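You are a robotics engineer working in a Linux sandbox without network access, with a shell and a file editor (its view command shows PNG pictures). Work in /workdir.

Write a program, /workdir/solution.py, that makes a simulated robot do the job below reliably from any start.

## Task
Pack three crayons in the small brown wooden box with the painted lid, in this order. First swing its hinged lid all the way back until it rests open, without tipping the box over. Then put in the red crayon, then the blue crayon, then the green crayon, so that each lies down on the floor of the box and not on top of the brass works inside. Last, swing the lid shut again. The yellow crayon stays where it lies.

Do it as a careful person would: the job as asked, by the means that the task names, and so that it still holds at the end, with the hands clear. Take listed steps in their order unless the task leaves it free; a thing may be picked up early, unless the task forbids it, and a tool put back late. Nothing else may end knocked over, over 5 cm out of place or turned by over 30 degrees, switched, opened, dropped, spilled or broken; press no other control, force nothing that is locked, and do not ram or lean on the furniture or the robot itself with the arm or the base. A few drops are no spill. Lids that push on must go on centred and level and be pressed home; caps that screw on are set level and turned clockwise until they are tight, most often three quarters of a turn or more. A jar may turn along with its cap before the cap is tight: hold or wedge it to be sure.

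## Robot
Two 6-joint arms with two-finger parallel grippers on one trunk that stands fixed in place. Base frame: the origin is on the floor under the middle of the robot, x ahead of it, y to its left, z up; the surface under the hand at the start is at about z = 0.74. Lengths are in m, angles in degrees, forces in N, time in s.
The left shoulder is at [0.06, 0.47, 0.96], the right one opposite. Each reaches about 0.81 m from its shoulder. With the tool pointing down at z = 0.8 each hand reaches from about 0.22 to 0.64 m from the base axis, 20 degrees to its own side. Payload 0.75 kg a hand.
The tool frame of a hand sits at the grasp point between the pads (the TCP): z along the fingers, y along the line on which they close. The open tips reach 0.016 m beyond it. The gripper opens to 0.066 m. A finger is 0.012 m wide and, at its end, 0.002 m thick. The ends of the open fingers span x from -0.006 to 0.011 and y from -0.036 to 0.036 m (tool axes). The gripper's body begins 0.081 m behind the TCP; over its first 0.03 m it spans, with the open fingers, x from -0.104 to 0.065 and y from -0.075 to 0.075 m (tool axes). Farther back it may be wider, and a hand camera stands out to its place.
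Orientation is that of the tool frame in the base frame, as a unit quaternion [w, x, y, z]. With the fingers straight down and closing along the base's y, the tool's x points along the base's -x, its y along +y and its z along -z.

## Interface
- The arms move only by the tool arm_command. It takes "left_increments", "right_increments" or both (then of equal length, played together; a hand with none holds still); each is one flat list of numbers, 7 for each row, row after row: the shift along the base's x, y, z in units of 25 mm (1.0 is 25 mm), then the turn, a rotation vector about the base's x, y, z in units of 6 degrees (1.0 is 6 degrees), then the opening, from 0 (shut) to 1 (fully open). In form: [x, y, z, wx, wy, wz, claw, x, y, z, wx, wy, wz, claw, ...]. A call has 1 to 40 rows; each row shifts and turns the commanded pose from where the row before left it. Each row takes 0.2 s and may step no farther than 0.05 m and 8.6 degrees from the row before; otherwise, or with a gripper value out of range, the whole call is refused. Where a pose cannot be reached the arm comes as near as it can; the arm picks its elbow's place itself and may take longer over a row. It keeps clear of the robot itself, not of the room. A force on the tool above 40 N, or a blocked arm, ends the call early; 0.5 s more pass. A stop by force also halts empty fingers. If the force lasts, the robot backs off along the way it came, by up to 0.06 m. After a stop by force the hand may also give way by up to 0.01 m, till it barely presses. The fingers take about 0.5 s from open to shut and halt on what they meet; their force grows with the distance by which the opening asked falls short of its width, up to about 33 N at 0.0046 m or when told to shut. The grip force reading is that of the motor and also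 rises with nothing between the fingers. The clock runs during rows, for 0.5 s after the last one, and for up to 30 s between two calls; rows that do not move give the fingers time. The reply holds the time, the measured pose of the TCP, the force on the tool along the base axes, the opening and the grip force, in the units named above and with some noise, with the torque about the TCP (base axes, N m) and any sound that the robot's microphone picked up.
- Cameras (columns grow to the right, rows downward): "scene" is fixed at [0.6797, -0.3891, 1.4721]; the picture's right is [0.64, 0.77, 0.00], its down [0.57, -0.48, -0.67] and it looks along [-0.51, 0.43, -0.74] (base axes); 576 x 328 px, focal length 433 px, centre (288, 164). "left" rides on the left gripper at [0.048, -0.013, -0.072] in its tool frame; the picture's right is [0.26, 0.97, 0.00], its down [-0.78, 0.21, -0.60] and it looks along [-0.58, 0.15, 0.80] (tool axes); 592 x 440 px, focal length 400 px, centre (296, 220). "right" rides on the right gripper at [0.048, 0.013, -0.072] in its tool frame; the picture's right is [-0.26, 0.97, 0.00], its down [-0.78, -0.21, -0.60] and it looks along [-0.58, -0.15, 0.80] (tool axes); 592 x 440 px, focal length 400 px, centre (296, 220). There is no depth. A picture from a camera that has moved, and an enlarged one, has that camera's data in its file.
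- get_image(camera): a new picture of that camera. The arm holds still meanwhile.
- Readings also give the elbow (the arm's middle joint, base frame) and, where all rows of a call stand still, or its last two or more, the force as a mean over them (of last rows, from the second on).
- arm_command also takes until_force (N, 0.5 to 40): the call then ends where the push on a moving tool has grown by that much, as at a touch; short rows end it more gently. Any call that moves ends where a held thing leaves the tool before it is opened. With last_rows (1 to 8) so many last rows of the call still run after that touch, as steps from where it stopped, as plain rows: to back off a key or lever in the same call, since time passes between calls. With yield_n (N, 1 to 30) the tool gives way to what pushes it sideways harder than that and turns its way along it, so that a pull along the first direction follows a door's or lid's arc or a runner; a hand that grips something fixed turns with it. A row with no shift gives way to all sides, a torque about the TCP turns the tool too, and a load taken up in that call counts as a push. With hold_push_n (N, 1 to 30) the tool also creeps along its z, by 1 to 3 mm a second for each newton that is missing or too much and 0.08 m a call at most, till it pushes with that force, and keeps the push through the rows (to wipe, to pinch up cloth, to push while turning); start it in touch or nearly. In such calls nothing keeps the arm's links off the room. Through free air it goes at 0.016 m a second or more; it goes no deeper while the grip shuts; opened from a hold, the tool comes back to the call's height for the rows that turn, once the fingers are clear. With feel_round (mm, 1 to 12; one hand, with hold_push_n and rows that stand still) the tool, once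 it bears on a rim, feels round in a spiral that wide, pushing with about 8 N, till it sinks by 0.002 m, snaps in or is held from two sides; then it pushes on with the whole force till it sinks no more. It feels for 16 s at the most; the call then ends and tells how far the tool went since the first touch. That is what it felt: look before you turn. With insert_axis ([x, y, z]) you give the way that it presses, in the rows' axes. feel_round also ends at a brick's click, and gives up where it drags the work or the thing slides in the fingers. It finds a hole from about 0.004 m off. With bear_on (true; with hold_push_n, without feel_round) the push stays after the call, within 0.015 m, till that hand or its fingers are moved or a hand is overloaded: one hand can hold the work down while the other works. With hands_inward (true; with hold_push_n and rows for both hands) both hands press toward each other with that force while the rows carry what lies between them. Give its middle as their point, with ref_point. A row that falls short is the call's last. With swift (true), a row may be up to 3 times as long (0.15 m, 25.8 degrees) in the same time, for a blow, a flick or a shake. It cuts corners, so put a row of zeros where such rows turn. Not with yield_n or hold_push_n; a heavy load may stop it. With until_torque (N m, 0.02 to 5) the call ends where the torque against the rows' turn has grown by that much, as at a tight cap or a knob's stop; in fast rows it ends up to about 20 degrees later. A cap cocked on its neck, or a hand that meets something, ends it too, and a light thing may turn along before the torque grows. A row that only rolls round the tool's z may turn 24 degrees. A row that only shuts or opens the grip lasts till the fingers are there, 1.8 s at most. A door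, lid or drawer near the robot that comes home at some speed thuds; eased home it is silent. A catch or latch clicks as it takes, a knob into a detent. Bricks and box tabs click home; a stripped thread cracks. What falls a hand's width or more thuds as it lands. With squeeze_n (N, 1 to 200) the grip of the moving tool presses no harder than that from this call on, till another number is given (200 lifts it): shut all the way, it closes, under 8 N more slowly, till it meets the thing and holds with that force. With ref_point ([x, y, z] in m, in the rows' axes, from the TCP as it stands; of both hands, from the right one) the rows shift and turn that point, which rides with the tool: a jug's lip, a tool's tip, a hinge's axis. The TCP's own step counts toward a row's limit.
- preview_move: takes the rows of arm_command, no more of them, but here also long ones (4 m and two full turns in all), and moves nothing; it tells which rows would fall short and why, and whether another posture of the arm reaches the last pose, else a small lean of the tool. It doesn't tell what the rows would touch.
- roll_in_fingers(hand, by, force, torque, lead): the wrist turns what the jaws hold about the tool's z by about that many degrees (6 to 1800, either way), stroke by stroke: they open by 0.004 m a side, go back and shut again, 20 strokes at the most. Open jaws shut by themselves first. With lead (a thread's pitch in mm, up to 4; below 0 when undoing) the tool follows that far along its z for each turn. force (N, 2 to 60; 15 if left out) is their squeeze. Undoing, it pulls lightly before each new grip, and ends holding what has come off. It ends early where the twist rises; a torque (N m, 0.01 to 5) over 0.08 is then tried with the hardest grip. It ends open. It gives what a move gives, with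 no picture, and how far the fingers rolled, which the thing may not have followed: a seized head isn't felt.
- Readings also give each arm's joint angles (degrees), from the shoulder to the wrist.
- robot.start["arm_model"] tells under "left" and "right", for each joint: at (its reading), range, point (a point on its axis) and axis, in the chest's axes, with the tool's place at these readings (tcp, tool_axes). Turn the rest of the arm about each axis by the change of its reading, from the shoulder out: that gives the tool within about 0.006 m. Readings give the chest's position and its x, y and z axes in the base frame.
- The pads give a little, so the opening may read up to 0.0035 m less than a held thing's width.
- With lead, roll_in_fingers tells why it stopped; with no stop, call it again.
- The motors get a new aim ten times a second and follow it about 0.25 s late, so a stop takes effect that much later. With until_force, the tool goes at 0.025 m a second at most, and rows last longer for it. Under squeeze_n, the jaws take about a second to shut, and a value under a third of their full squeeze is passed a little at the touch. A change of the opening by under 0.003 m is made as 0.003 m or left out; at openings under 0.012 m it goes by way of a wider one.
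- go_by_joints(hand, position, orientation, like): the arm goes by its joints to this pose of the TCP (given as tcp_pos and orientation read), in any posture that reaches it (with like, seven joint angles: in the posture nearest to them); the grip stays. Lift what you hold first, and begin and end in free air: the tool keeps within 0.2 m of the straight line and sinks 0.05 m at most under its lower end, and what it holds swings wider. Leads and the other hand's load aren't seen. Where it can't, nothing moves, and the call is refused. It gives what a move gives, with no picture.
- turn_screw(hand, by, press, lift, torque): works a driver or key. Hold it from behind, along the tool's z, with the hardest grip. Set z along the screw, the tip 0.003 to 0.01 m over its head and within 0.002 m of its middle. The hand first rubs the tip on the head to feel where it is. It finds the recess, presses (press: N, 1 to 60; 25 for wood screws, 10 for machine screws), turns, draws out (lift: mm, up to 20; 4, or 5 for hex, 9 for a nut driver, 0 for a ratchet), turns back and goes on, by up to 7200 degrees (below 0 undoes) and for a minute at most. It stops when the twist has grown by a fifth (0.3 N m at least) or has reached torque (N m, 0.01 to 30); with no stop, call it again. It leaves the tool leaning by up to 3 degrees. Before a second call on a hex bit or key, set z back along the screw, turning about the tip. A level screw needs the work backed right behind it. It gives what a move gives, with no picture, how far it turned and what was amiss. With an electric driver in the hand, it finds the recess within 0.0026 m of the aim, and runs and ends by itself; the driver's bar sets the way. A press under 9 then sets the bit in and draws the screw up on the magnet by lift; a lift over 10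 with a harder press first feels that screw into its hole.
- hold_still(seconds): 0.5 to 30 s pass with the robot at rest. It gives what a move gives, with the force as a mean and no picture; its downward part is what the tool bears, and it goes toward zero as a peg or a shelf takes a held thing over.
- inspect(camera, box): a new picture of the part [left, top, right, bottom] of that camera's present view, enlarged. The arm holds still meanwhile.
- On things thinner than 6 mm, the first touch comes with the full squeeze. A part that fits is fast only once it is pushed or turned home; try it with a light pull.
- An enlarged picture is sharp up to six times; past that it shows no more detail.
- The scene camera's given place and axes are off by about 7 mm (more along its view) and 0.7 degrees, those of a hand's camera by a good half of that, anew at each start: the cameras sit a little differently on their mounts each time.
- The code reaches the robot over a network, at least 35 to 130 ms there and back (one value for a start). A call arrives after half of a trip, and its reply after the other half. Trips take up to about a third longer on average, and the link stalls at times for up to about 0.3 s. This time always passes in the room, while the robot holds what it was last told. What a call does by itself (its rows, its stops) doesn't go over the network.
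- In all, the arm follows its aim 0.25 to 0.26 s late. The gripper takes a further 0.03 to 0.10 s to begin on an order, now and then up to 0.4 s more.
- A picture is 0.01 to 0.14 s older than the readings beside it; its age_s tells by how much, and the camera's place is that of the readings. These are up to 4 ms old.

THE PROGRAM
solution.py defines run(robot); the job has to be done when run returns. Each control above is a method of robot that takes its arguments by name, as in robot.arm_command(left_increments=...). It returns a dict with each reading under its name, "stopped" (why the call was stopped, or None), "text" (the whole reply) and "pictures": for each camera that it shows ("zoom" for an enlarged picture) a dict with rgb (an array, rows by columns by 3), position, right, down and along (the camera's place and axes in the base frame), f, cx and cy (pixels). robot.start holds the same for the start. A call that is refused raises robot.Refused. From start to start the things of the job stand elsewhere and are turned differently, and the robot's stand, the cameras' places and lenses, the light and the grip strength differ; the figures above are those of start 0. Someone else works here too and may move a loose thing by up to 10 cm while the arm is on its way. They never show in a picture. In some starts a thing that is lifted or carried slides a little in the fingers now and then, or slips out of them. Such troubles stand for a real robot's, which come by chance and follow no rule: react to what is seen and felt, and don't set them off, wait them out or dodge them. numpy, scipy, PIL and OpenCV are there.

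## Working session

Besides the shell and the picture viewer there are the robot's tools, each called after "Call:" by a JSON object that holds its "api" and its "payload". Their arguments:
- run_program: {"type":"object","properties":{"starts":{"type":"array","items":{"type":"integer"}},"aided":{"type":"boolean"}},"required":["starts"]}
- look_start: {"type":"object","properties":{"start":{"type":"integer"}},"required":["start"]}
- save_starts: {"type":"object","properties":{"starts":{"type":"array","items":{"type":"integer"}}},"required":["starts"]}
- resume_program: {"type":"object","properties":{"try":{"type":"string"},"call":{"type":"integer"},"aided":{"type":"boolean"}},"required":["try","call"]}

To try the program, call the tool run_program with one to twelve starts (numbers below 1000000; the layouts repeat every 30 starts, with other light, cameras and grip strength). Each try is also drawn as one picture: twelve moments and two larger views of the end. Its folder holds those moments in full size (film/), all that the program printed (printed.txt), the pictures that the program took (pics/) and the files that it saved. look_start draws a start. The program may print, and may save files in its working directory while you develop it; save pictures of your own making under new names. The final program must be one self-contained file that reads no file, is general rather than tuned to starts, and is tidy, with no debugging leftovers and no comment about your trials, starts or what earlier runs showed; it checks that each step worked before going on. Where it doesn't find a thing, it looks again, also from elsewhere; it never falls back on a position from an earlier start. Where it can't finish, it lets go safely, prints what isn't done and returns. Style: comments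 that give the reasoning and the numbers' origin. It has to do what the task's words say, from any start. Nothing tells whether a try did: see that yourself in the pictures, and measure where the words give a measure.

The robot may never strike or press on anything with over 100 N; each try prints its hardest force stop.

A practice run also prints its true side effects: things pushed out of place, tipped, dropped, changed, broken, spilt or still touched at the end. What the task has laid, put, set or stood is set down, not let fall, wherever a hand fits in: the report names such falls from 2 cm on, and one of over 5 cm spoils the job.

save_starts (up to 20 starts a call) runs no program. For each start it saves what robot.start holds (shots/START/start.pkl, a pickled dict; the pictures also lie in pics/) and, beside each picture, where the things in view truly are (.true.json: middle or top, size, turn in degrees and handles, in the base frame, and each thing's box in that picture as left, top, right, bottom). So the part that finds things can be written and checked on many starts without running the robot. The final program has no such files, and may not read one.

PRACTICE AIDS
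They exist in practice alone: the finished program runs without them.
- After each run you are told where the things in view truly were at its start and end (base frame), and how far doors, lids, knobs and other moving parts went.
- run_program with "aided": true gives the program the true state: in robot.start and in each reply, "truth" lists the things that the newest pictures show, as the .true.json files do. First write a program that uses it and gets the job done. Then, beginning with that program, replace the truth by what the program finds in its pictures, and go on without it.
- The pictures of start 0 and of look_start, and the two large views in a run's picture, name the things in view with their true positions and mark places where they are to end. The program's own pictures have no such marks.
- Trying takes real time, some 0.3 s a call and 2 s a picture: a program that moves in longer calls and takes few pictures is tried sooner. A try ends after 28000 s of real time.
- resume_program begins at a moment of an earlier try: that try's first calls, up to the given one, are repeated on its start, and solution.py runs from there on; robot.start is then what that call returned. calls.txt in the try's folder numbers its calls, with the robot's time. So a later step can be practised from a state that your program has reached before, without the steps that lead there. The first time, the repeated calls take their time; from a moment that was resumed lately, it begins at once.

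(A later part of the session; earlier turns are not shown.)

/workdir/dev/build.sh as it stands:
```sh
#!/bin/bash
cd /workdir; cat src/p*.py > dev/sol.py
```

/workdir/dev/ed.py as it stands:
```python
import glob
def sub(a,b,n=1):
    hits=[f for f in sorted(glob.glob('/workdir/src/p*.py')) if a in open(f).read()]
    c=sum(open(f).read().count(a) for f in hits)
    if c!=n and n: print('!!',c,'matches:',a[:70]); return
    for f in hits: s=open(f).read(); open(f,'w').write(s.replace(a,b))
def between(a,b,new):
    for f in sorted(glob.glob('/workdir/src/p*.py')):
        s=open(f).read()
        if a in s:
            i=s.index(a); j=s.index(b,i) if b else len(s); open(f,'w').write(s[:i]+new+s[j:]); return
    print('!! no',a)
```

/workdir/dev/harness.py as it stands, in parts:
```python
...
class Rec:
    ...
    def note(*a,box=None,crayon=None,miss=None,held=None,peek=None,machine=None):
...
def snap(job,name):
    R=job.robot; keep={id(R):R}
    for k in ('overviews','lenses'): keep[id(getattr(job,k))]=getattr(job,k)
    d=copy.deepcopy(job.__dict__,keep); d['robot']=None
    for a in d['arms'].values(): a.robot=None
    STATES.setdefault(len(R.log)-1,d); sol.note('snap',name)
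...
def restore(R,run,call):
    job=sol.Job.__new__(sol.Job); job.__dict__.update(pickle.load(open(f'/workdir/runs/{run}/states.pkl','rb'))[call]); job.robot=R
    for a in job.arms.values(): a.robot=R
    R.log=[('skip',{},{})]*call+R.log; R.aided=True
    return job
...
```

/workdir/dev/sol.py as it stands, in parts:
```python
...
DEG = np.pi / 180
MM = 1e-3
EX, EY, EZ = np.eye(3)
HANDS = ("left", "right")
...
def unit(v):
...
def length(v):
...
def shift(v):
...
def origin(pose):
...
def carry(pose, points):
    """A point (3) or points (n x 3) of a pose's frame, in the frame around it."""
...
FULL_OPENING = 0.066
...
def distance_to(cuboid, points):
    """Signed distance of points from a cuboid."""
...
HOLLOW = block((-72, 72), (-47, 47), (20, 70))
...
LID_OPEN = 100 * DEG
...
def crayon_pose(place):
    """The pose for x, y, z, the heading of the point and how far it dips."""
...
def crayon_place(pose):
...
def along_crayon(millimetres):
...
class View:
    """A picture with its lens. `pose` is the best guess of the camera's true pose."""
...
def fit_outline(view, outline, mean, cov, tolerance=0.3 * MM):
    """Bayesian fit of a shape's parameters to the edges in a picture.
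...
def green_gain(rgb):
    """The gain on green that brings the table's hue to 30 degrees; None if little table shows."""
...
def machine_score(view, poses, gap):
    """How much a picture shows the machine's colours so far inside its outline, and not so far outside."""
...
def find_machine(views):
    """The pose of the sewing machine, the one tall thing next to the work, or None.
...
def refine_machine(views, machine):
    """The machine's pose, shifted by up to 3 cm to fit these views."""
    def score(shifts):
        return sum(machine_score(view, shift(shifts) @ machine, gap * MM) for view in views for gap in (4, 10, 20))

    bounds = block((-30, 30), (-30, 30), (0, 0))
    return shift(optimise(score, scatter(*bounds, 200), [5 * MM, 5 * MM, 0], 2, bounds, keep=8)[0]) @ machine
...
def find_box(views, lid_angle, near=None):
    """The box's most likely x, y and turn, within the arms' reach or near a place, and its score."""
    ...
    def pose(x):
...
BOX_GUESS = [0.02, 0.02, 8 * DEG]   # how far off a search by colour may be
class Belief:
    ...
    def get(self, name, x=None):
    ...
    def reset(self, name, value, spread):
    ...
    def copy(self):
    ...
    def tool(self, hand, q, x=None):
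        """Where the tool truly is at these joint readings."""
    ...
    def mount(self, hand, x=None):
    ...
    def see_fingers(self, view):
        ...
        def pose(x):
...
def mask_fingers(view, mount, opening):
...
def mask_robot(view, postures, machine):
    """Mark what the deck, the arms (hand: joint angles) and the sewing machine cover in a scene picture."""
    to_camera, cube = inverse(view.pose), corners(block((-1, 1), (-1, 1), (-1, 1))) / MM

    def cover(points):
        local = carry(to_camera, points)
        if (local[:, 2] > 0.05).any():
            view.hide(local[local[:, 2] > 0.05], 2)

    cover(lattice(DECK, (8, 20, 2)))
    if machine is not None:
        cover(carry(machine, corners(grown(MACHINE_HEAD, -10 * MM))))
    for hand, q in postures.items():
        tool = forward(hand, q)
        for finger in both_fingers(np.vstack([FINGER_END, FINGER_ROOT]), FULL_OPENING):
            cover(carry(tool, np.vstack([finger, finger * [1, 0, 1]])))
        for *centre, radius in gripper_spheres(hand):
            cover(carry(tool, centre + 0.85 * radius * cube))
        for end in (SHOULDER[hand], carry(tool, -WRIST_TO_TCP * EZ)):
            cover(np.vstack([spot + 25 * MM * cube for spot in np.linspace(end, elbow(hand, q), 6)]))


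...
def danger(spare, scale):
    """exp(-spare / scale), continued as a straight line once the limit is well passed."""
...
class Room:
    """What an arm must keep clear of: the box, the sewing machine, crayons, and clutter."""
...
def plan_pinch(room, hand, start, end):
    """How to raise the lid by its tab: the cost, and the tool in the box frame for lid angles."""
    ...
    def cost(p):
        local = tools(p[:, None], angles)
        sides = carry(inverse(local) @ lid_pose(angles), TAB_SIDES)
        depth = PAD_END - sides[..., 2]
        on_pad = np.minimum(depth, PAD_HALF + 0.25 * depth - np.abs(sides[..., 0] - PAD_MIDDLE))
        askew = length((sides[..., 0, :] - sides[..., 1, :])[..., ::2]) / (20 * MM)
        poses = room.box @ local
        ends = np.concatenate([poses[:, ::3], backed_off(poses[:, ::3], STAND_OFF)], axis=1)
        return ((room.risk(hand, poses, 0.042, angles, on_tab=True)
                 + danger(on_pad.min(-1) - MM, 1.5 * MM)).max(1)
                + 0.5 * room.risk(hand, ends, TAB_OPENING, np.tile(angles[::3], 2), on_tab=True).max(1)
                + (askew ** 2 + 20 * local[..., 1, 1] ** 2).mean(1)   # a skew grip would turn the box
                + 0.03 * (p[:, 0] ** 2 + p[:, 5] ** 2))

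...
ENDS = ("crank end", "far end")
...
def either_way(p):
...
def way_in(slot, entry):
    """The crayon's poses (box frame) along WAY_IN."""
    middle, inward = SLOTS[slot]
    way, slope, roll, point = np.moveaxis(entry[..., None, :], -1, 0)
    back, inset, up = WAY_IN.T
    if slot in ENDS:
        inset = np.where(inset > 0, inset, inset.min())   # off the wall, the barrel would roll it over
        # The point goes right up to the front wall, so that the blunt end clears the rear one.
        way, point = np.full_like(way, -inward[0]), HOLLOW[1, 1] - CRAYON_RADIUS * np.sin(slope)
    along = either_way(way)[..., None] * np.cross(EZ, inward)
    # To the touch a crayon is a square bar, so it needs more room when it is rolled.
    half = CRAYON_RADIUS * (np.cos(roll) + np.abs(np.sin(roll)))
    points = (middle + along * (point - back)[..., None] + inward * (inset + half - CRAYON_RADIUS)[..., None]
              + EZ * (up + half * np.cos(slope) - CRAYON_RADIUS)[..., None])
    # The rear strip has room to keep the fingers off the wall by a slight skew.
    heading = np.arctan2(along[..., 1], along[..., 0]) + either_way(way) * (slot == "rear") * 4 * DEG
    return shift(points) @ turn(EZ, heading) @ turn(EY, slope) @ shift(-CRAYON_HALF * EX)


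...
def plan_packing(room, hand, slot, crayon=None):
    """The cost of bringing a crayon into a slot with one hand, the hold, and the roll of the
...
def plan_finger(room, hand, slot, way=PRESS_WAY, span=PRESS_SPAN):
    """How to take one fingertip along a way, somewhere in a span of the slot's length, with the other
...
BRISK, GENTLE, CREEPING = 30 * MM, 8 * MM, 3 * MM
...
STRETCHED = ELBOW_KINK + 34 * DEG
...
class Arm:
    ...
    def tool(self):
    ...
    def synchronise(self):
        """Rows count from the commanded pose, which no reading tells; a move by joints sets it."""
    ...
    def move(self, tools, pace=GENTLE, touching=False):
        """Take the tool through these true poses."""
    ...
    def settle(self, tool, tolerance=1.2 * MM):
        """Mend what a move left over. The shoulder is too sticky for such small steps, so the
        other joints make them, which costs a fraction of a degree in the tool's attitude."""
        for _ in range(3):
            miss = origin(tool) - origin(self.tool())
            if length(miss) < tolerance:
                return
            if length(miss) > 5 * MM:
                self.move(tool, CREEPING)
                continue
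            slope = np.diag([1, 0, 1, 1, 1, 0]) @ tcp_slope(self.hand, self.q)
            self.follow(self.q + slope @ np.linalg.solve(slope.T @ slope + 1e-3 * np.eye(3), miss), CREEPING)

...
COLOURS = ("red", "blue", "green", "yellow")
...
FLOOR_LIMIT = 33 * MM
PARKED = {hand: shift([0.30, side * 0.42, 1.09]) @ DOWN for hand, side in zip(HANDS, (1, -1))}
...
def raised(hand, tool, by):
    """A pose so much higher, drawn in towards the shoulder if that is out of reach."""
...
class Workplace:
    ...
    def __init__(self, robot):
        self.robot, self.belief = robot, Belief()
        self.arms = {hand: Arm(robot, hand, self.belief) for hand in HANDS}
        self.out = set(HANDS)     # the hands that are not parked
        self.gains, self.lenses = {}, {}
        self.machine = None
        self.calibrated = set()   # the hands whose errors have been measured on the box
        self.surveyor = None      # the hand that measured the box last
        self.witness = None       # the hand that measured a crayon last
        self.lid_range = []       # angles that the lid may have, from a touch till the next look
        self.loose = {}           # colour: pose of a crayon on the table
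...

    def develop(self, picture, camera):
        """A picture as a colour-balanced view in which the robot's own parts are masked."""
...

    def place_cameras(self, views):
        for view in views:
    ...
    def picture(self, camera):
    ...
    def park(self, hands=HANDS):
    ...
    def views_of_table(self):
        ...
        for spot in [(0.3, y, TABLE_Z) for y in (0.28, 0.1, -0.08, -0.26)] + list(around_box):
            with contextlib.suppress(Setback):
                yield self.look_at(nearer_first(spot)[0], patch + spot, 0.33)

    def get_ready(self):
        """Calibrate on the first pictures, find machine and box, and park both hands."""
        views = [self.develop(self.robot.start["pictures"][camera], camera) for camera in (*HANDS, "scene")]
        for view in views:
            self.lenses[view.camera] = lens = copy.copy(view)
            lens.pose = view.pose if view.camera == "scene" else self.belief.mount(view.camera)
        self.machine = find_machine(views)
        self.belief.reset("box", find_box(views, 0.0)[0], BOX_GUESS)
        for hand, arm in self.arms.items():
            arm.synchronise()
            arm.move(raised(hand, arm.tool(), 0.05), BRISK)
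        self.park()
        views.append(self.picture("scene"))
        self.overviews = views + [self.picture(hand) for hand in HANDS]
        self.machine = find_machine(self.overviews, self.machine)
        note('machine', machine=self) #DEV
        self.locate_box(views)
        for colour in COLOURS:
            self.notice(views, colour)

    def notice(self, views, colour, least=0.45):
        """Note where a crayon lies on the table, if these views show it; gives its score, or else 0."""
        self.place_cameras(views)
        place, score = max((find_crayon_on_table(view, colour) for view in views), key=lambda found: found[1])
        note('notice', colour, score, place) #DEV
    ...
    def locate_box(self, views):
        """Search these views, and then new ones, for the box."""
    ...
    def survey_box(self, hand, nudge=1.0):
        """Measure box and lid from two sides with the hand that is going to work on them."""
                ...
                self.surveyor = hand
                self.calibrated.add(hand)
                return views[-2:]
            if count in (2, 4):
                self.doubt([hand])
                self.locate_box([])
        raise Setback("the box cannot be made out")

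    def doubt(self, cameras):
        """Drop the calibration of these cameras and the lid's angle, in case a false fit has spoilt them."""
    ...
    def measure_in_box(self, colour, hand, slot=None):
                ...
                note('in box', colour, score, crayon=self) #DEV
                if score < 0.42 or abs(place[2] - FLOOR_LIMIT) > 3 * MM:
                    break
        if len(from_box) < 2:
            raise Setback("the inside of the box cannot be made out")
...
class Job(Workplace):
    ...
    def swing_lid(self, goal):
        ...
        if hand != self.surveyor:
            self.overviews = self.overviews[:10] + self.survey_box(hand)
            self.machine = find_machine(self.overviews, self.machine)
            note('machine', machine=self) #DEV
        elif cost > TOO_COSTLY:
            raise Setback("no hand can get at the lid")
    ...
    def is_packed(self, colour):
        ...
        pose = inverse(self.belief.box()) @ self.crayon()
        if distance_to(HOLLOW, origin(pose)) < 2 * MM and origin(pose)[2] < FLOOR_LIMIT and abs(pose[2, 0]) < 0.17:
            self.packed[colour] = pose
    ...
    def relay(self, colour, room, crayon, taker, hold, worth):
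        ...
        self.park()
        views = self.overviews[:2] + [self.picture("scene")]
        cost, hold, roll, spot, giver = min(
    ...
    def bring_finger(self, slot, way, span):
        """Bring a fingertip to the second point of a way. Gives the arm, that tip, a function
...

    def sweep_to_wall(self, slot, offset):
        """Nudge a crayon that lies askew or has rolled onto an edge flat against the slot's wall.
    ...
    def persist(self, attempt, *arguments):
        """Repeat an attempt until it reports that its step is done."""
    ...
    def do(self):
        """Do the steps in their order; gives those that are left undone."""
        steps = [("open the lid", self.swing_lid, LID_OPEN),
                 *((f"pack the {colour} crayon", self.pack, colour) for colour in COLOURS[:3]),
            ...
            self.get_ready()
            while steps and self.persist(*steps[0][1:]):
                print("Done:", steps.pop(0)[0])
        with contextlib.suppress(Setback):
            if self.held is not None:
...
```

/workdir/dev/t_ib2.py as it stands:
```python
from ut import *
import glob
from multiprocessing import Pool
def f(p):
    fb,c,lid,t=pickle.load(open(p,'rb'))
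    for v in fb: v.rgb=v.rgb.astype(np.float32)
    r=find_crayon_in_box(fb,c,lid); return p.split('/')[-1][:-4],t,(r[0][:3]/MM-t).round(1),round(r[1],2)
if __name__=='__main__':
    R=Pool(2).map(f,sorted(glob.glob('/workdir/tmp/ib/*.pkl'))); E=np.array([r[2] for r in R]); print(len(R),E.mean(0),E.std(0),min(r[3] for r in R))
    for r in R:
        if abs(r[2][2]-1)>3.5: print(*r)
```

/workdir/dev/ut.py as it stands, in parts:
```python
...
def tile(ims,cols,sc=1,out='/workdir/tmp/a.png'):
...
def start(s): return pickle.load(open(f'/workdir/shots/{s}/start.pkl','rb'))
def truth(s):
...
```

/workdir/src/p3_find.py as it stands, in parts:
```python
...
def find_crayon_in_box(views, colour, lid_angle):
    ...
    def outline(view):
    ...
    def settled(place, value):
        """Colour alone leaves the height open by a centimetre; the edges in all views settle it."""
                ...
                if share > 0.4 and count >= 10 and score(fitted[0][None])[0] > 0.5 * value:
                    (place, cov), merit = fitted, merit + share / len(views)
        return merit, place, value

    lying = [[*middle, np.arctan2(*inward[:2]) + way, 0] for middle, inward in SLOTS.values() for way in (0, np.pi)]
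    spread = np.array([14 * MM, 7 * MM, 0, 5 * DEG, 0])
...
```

View /workdir/tmp/a.png

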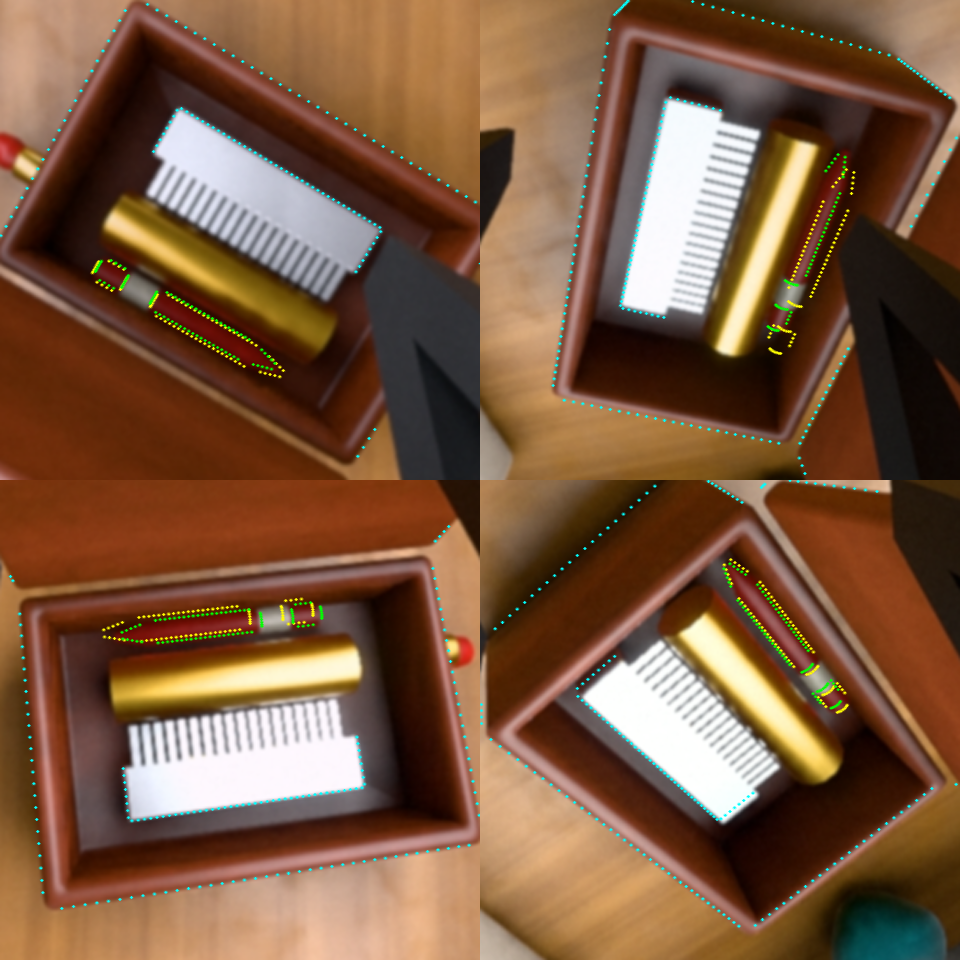

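```bash
cd /workdir/dev; cat > e1.py <<'E'
from ed import *
sub('''                    (place, cov), merit = fitted, merit + share / len(views)
''','''                    (place, cov), merit = fitted, merit + share / len(views)
                    sight = 10 * MM * unit(place[:3] - origin(view.pose))
                    cov[:3, :3] += np.outer(sight, sight)   # its size in one picture tells little
''')
E
python e1.py; ./build.sh; OMP_NUM_THREADS=1 python t_ib2.py; cp ../src/p3_find.py ../tmp/p3_a.py; cat > e1.py <<'E'
from ed import *
between("    def settled(place, value):","    lying = [[*middle",'''    def settled(place, value):
        """Colour alone leaves the height open by a centimetre. The edges in each view give the
        lines of sight to the paper band and to the cone, and the crayon is where those cross."""
        marks, cov = along_crayon([-25, 25]), np.diag(np.square([3 * MM, 3 * MM, 3 * MM, 3 * DEG, 6 * DEG]))
        for _ in range(2):
            before, merit = carry(crayon_pose(place), marks), value
            firmness, pull = np.tile(0.004 * np.eye(3), (2, 1, 1)), np.zeros((2, 3, 1))
            for view in views:
                fitted, _, share, count = fit_outline(view, outline(view), place, cov, 0.5 * MM)
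                if share > 0.4 and count >= 10:
                    spots = carry(crayon_pose(fitted), marks)
                    sight = unit(spots - origin(view.pose))
                    across = np.eye(3) - sight[:, None] * sight[..., None]
                    firmness, pull = firmness + across, pull + across @ (spots - before)[..., None]
                    merit += share / len(views)
            band, cone = before + np.linalg.solve(firmness, pull)[..., 0]
            x, y, z = cone - band
            place = np.array([*band + marks[1, 0] * unit(cone - band), np.arctan2(y, x), np.arctan2(-z, np.hypot(x, y))])
        return merit, place, value

''')
E
python e1.py; ./build.sh; OMP_NUM_THREADS=1 python t_ib2.py
```

```text
100 [ 0.044 -0.158  1.12 ] [1.318  0.828  2.8198] 0.88
033_start21_106 [  4. -41.  25.] [-0.9 -0.6 -3.5] 0.98
033_start21_132 [ 5. 40. 25.] [2.9 0.1 5.2] 1.0
034_start25_105 [  9. -42.  25.] [3.8 0.3 5.1] 0.97
034_start25_136 [-0. 39. 25.] [1.5 0.3 4.6] 1.0
034_start26_80 [ -3. -41.  25.] [-0.7 -2.8  6.9] 0.93
034_start26_82 [ -3. -41.  25.] [-2.3 -0.9  7.6] 0.97
034_start27_125 [-1. 41. 25.] [ 0.9  1.8 -2.7] 1.0
034_start28_136 [ -5. -42.  25.] [1.4 0.8 4.9] 1.0
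034_start28_171 [67.  3. 43.] [-0.4 -0.6 -2.9] 1.0
039_start2233_141 [  1. -42.  25.] [ 0.9  0.6 -3.1] 1.0
039_start2233_143 [  1. -42.  25.] [-1.7  1.3  4.9] 1.0
039_start2233_79 [-1. 42. 25.] [-7.2  0.2 12.2] 0.98
039_start2534_235 [-66.  -1.  25.] [-0.1 -1.7  6.2] 1.0
039_start427_135 [  4. -42.  25.] [-0.2  1.5 -3.3] 1.0
039_start728_99 [ 1. 40. 25.] [-0.8 -0.4 14.1] 0.97
100 [ 0.068 -0.077  0.698] [0.8216 0.6217 1.9095] 0.9
033_start15_198 [66. -3. 42.] [ 0.7  0.6 -4.8] 1.0
033_start21_106 [  4. -41.  25.] [-0.7 -0.6 -2.6] 0.98
034_start26_82 [ -3. -41.  25.] [ 0.3 -0.  -3.1] 0.97
034_start28_136 [ -5. -42.  25.] [1.1 0.7 4.7] 1.0
034_start28_171 [67.  3. 43.] [-0.3 -0.  -3.2] 1.0
039_start2233_143 [  1. -42.  25.] [-0.9  1.   4.6] 1.0
039_start2233_79 [-1. 42. 25.] [-2.9 -0.3  5.8] 0.98
039_start3136_76 [-12. -41.  25.] [ 0.4 -0.6 -2.7] 0.98
039_start728_99 [ 1. 40. 25.] [ 0.9 -0.6 -6.1] 0.97
```

```bash
cd /workdir/dev; cat > e1.py <<'E'
from ed import *
sub("if distance_to(HOLLOW, origin(pose)) < 2 * MM and origin(pose)[2] < FLOOR_LIMIT and abs(pose[2, 0]) < 0.17:",
    "if (np.abs(origin(pose)) < [*HOLLOW[1, :2], FLOOR_LIMIT]).all() and abs(crayon_place(pose)[4]) < 12 * DEG:")
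sub('''                if score < 0.42 or abs(place[2] - FLOOR_LIMIT) > 3 * MM:
                    break
''','''                # It should hang high only at an end; elsewhere that takes a third view to believe.
                high = place[2] > FLOOR_LIMIT + 3 * MM and (slot in ENDS or len(from_box) > 2)
                if score < 0.42 or high or place[2] < FLOOR_LIMIT - 3 * MM and abs(place[4]) < 9 * DEG:
                    break
''')
between("    def get_ready(self):","    def notice(",'''    def get_ready(self):
        """Park both hands, and find machine, box and crayons in the pictures from before and after."""
        views = [self.develop(self.robot.start["pictures"][camera], camera, self.first_postures)
                 for camera in (*HANDS, "scene")]
        for view in views:
            self.lenses[view.camera] = lens = copy.copy(view)
            lens.pose = view.pose if view.camera == "scene" else self.belief.mount(view.camera)
        self.belief.reset("box", find_box(views, 0.0)[0], BOX_GUESS)
        for hand, arm in self.arms.items():
            arm.synchronise()
            arm.move(raised(hand, arm.tool(), (origin(PARKED[hand]) - origin(arm.tool()))[2]), BRISK)
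        self.park()
        views.append(self.picture("scene"))
        self.machine = find_machine(views + [self.picture(hand) for hand in HANDS])
        self.overviews, self.surveys = views[:2], [copy.deepcopy(views[-1])]
        note('machine', machine=self) #DEV
        for view in views[2:]:
            mask_robot(view, {}, self.machine)
        self.locate_box(views)
        for colour in COLOURS:
            self.notice(views, colour)
        return True

''')
between("    def develop(self, picture, camera):","    def place_cameras",'''    def postures(self):
        return {hand: (arm.q, arm.width) for hand, arm in self.arms.items()}

    def develop(self, picture, camera, postures=None):
        """A picture as a colour-balanced view in which the robot's own parts are masked."""
        postures = postures or self.postures()
        q, width = postures.get(camera, (None, 0))
        view = View(picture, camera, q)
        self.gains[camera] = green_gain(view.rgb) or self.gains.get(camera, 1.0)
        view.rgb[..., 1] *= self.gains[camera]
        if width > FULL_OPENING - 0.6 * MM:
            self.belief.see_fingers(view)
        view.pose = self.belief.camera(view)
        if camera in HANDS:
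            mask_fingers(view, self.belief.mount(camera), width)
        else:
            mask_robot(view, postures, self.machine)
        return view

''')
sub("    for hand, q in postures.items():\n","    for hand, (q, _) in postures.items():\n")
sub("the arms (hand: joint angles) and the sewing machine cover","the arms and the sewing machine's blue head cover")
sub('''        self.gains, self.lenses = {}, {}
        self.machine = None
''','''        self.first_postures = self.postures()
        self.gains, self.lenses = {}, {}
        self.overviews = []       # the hands' first views of the table
        self.surveys = []         # calibrated views of the box and what stands around it
        self.machine = None
''')
sub('''            self.overviews = self.overviews[:10] + self.survey_box(hand)
            self.machine = find_machine(self.overviews, self.machine)
            note('machine', machine=self) #DEV
''','''            self.survey_box(hand)
''')
sub('''                self.calibrated.add(hand)
                return views[-2:]
''','''                self.calibrated.add(hand)
                if self.machine is not None and len(self.surveys) < 7:
                    self.surveys += views[-2:]
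                    self.place_cameras(self.surveys)
                    self.machine = refine_machine(self.surveys, self.machine)
                    note('machine', machine=self) #DEV
                return
''')
sub("self.overviews[:2] + [self.picture","self.overviews + [self.picture")
sub('''        return sum(machine_score(view, shift(shifts) @ machine, gap * MM) for view in views for gap in (4, 10, 20))
''','''        return sum(machine_score(view, shift(shifts) @ machine, gap * MM)
                   for view in views for gap in (4, 10, 20)) - 3 * length(shifts)
''')
sub('''        steps = [("open the lid", self.swing_lid, LID_OPEN),''','''        steps = [("find the box", self.get_ready), ("open the lid", self.swing_lid, LID_OPEN),''')
sub('''        with contextlib.suppress(Setback):
            self.get_ready()
            while steps and self.persist(*steps[0][1:]):
                print("Done:", steps.pop(0)[0])
''','''        while steps and self.persist(*steps[0][1:]):
            print("Done:", steps.pop(0)[0])
''')
sub('''    along = either_way(way)[..., None] * np.cross(EZ, inward)
''','''    elif slot == "front":
        point = 0.8 * point + 4 * MM   # here it slides on by about 5 mm as it sinks, and must not block an end
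    along = either_way(way)[..., None] * np.cross(EZ, inward)
''')
sub('''                + (askew ** 2 + 20''','''                + 0.5 * danger(depth[:, 0].min(1) - 4 * MM, 3 * MM)   # a stretched arm rises by as much as it grips
                + (askew ** 2 + 20''')
sub('''            if length(miss) < tolerance:
                return
''','''            if length(miss) < tolerance * (1 + (self.q[2] < STRETCHED + 3 * DEG)):   # stretched, it overshoots
                return
''')
sub('''    def sweep_to_wall(self, slot, offset):''','''    def clear_end(self, pose):
        """Stroke a packed crayon that juts into an end of the box back along its own strip."""
        x, y, _ = origin(pose)
        way = np.array([(6, 95), (6, 55), (6, 25), (18, 25), (18, 55)]) * MM
        slot = ENDS[int(x < 0)]
        arm, _, tools, _ = self.bring_finger(slot, way, np.sign(y) * 39 * MM + np.array([-1, 1]) * MM)
        arm.move(tools(way[2]), 2 * MM, touching=True)
        _() #DEV
        arm.move(tools(way[3]), MM, touching=True)
        _() #DEV
        arm.move(tools(way[[4, 0]]), CREEPING)

    def sweep_to_wall(self, slot, offset):''')
E
python e1.py; ./build.sh; sed -i "s/for k in ('overviews','lenses')/for k in ('overviews','lenses','surveys')/; s/; job.robot=R$/; job.robot=R; job.__dict__.setdefault('surveys',[None]*9)/" harness.py; cat > t_a.py <<'E'
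from ut import *
way = np.array([(6, 95), (6, 55), (6, 25), (18, 25), (18, 55)]) * MM
for s in (15,0,7):
  tr=truth(s); room=Room(tr['box'],[LID_OPEN],tr['machine'],[])
  sol.note=lambda *a:print(s,*a)
  for y in(-39,39): plan_finger(room,'left','crank end',way,(y+np.array([-1,1]))*MM)
for s,h in ((14,'right'),(17,'right'),(3,'left'),(12,'left')):
  tr=truth(s); plan_pinch(Room(tr['box'],[0],tr['machine'],[]),h,0,55*DEG)
for s in (15,17,26):
  tr=truth(s); room=Room(tr['box'],[LID_OPEN],tr['machine'],[]); print(s,min(plan_packing(room,h,'front')[0] for h in HANDS))
E
OMP_NUM_THREADS=1 python t_a.py
```

```text
15    press left crank end 9.668576545351781 [ 37.5034  -5.0118 103.9812 -39.6652  66.    ]
15    press left crank end 11.24395757325976 [ 44.9069   3.5801 126.1525  39.7499  66.    ]
0    press left crank end 2.5051517434869157 [ -21.2679  -22.1881 -129.9894  -38.0234   66.    ]
0    press left crank end 20.739786287610926 [ 20.5687 -25.      54.9749  39.5116  66.    ]
7    press left crank end 0.7773970438009223 [  -6.0569    3.3581 -129.9635  -38.       66.    ]
7    press left crank end 5.702720737889989 [12.8605 17.58   93.0156 38.9144 66.    ]
14    pinch right 1.91893567670824 [ -1. -19. -85.   6.   1.  -2. -26. -81.   6.   1.]
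17    pinch right 4.548911911666975 [-22. -25. -85.   6.   3. -10. -29. -86.   6.   3.]
3    pinch left 2.572004165835568 [-15. -28. -83.   6.   1. -38. -15. -92.   6.   5.]
12    pinch left 2.765936160500241 [-16.  28. -97.   6.   1. -44.  12. -87.   5.   7.]
15 0.6756981315842384
17 1.069787290222719
26 0.5889209602490474
```

```bash
cd /workdir; ls; ls src dev tmp; wc -l src/*; cat dev/stub.py; cat dev/final.sh; cat dev/build.sh
```

```text
dev
pics
runs
shots
solution.py
src
start0
tmp
dev:
__pycache__
ba0.py
build.sh
e1.py
ed.py
exp.py
exp009.py
fin.py
final.sh
fing0.py
harness.py
lib0.py
mj.py
mk_ib.py
mk_inbox.py
mk_lid.py
mont.py
n.sh
ov0.py
pics.py
redo.py
replay.py
sm.sh
sol.py
stub.py
t0.py
t1.py
t_a.py
t_all.py
t_cmd.py
t_col.py
t_col2.py
t_err.py
t_find.py
t_fr.py
t_fr2.py
t_fr3.py
t_fr4.py
t_grip.py
t_hold.py
t_hold2.py
t_hold3.py
t_ib.py
t_ib2.py
t_inbox.py
t_k.py
t_lay.py
t_lead.py
t_lead2.py
t_lid.py
t_lid2.py
t_m.py
t_m1.py
t_m2.py
t_m3.py
t_m4.py
t_mach.py
t_mask.py
t_pack.py
t_plan.py
t_press.py
t_pt.py
t_rad.py
t_reg0.py
t_shape.py
t_thr.py
t_touch.py
t_x.py
t_z.py
tile.py
tl.py
ut.py

src:
p1_geom.py
p2_edges.py
p3_find.py
p4_belief.py
p5_plan.py
p6_arm.py
p7_job.py

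tmp:
a.png
a0.txt
a1.txt
b.png
ib
lead.pkl
lid0.pkl
lid1.pkl
log.pkl
m0.png
m1.png
m2.png
mounts.pkl
notes.txt
o1
o1.txt
o2
o2.txt
p3_a.py
reg0.pkl
sol_used.txt
solution_v1.py
src_v1
states.pkl
   260 src/p1_geom.py
   298 src/p2_edges.py
   253 src/p3_find.py
   138 src/p4_belief.py
   426 src/p5_plan.py
   132 src/p6_arm.py
   732 src/p7_job.py
  2239 total
import sys; sys.path.insert(0,'/workdir/dev')
from harness import run
#!/bin/bash
cd /workdir; dev/build.sh; grep -v '#DEV' dev/sol.py > solution.py; python -m pyflakes solution.py 2>/dev/null; python -c "import ast;ast.parse(open('/workdir/solution.py').read())"; grep -n "note(" solution.py; wc -l solution.py
#!/bin/bash
cd /workdir; cat src/p*.py > dev/sol.py
```

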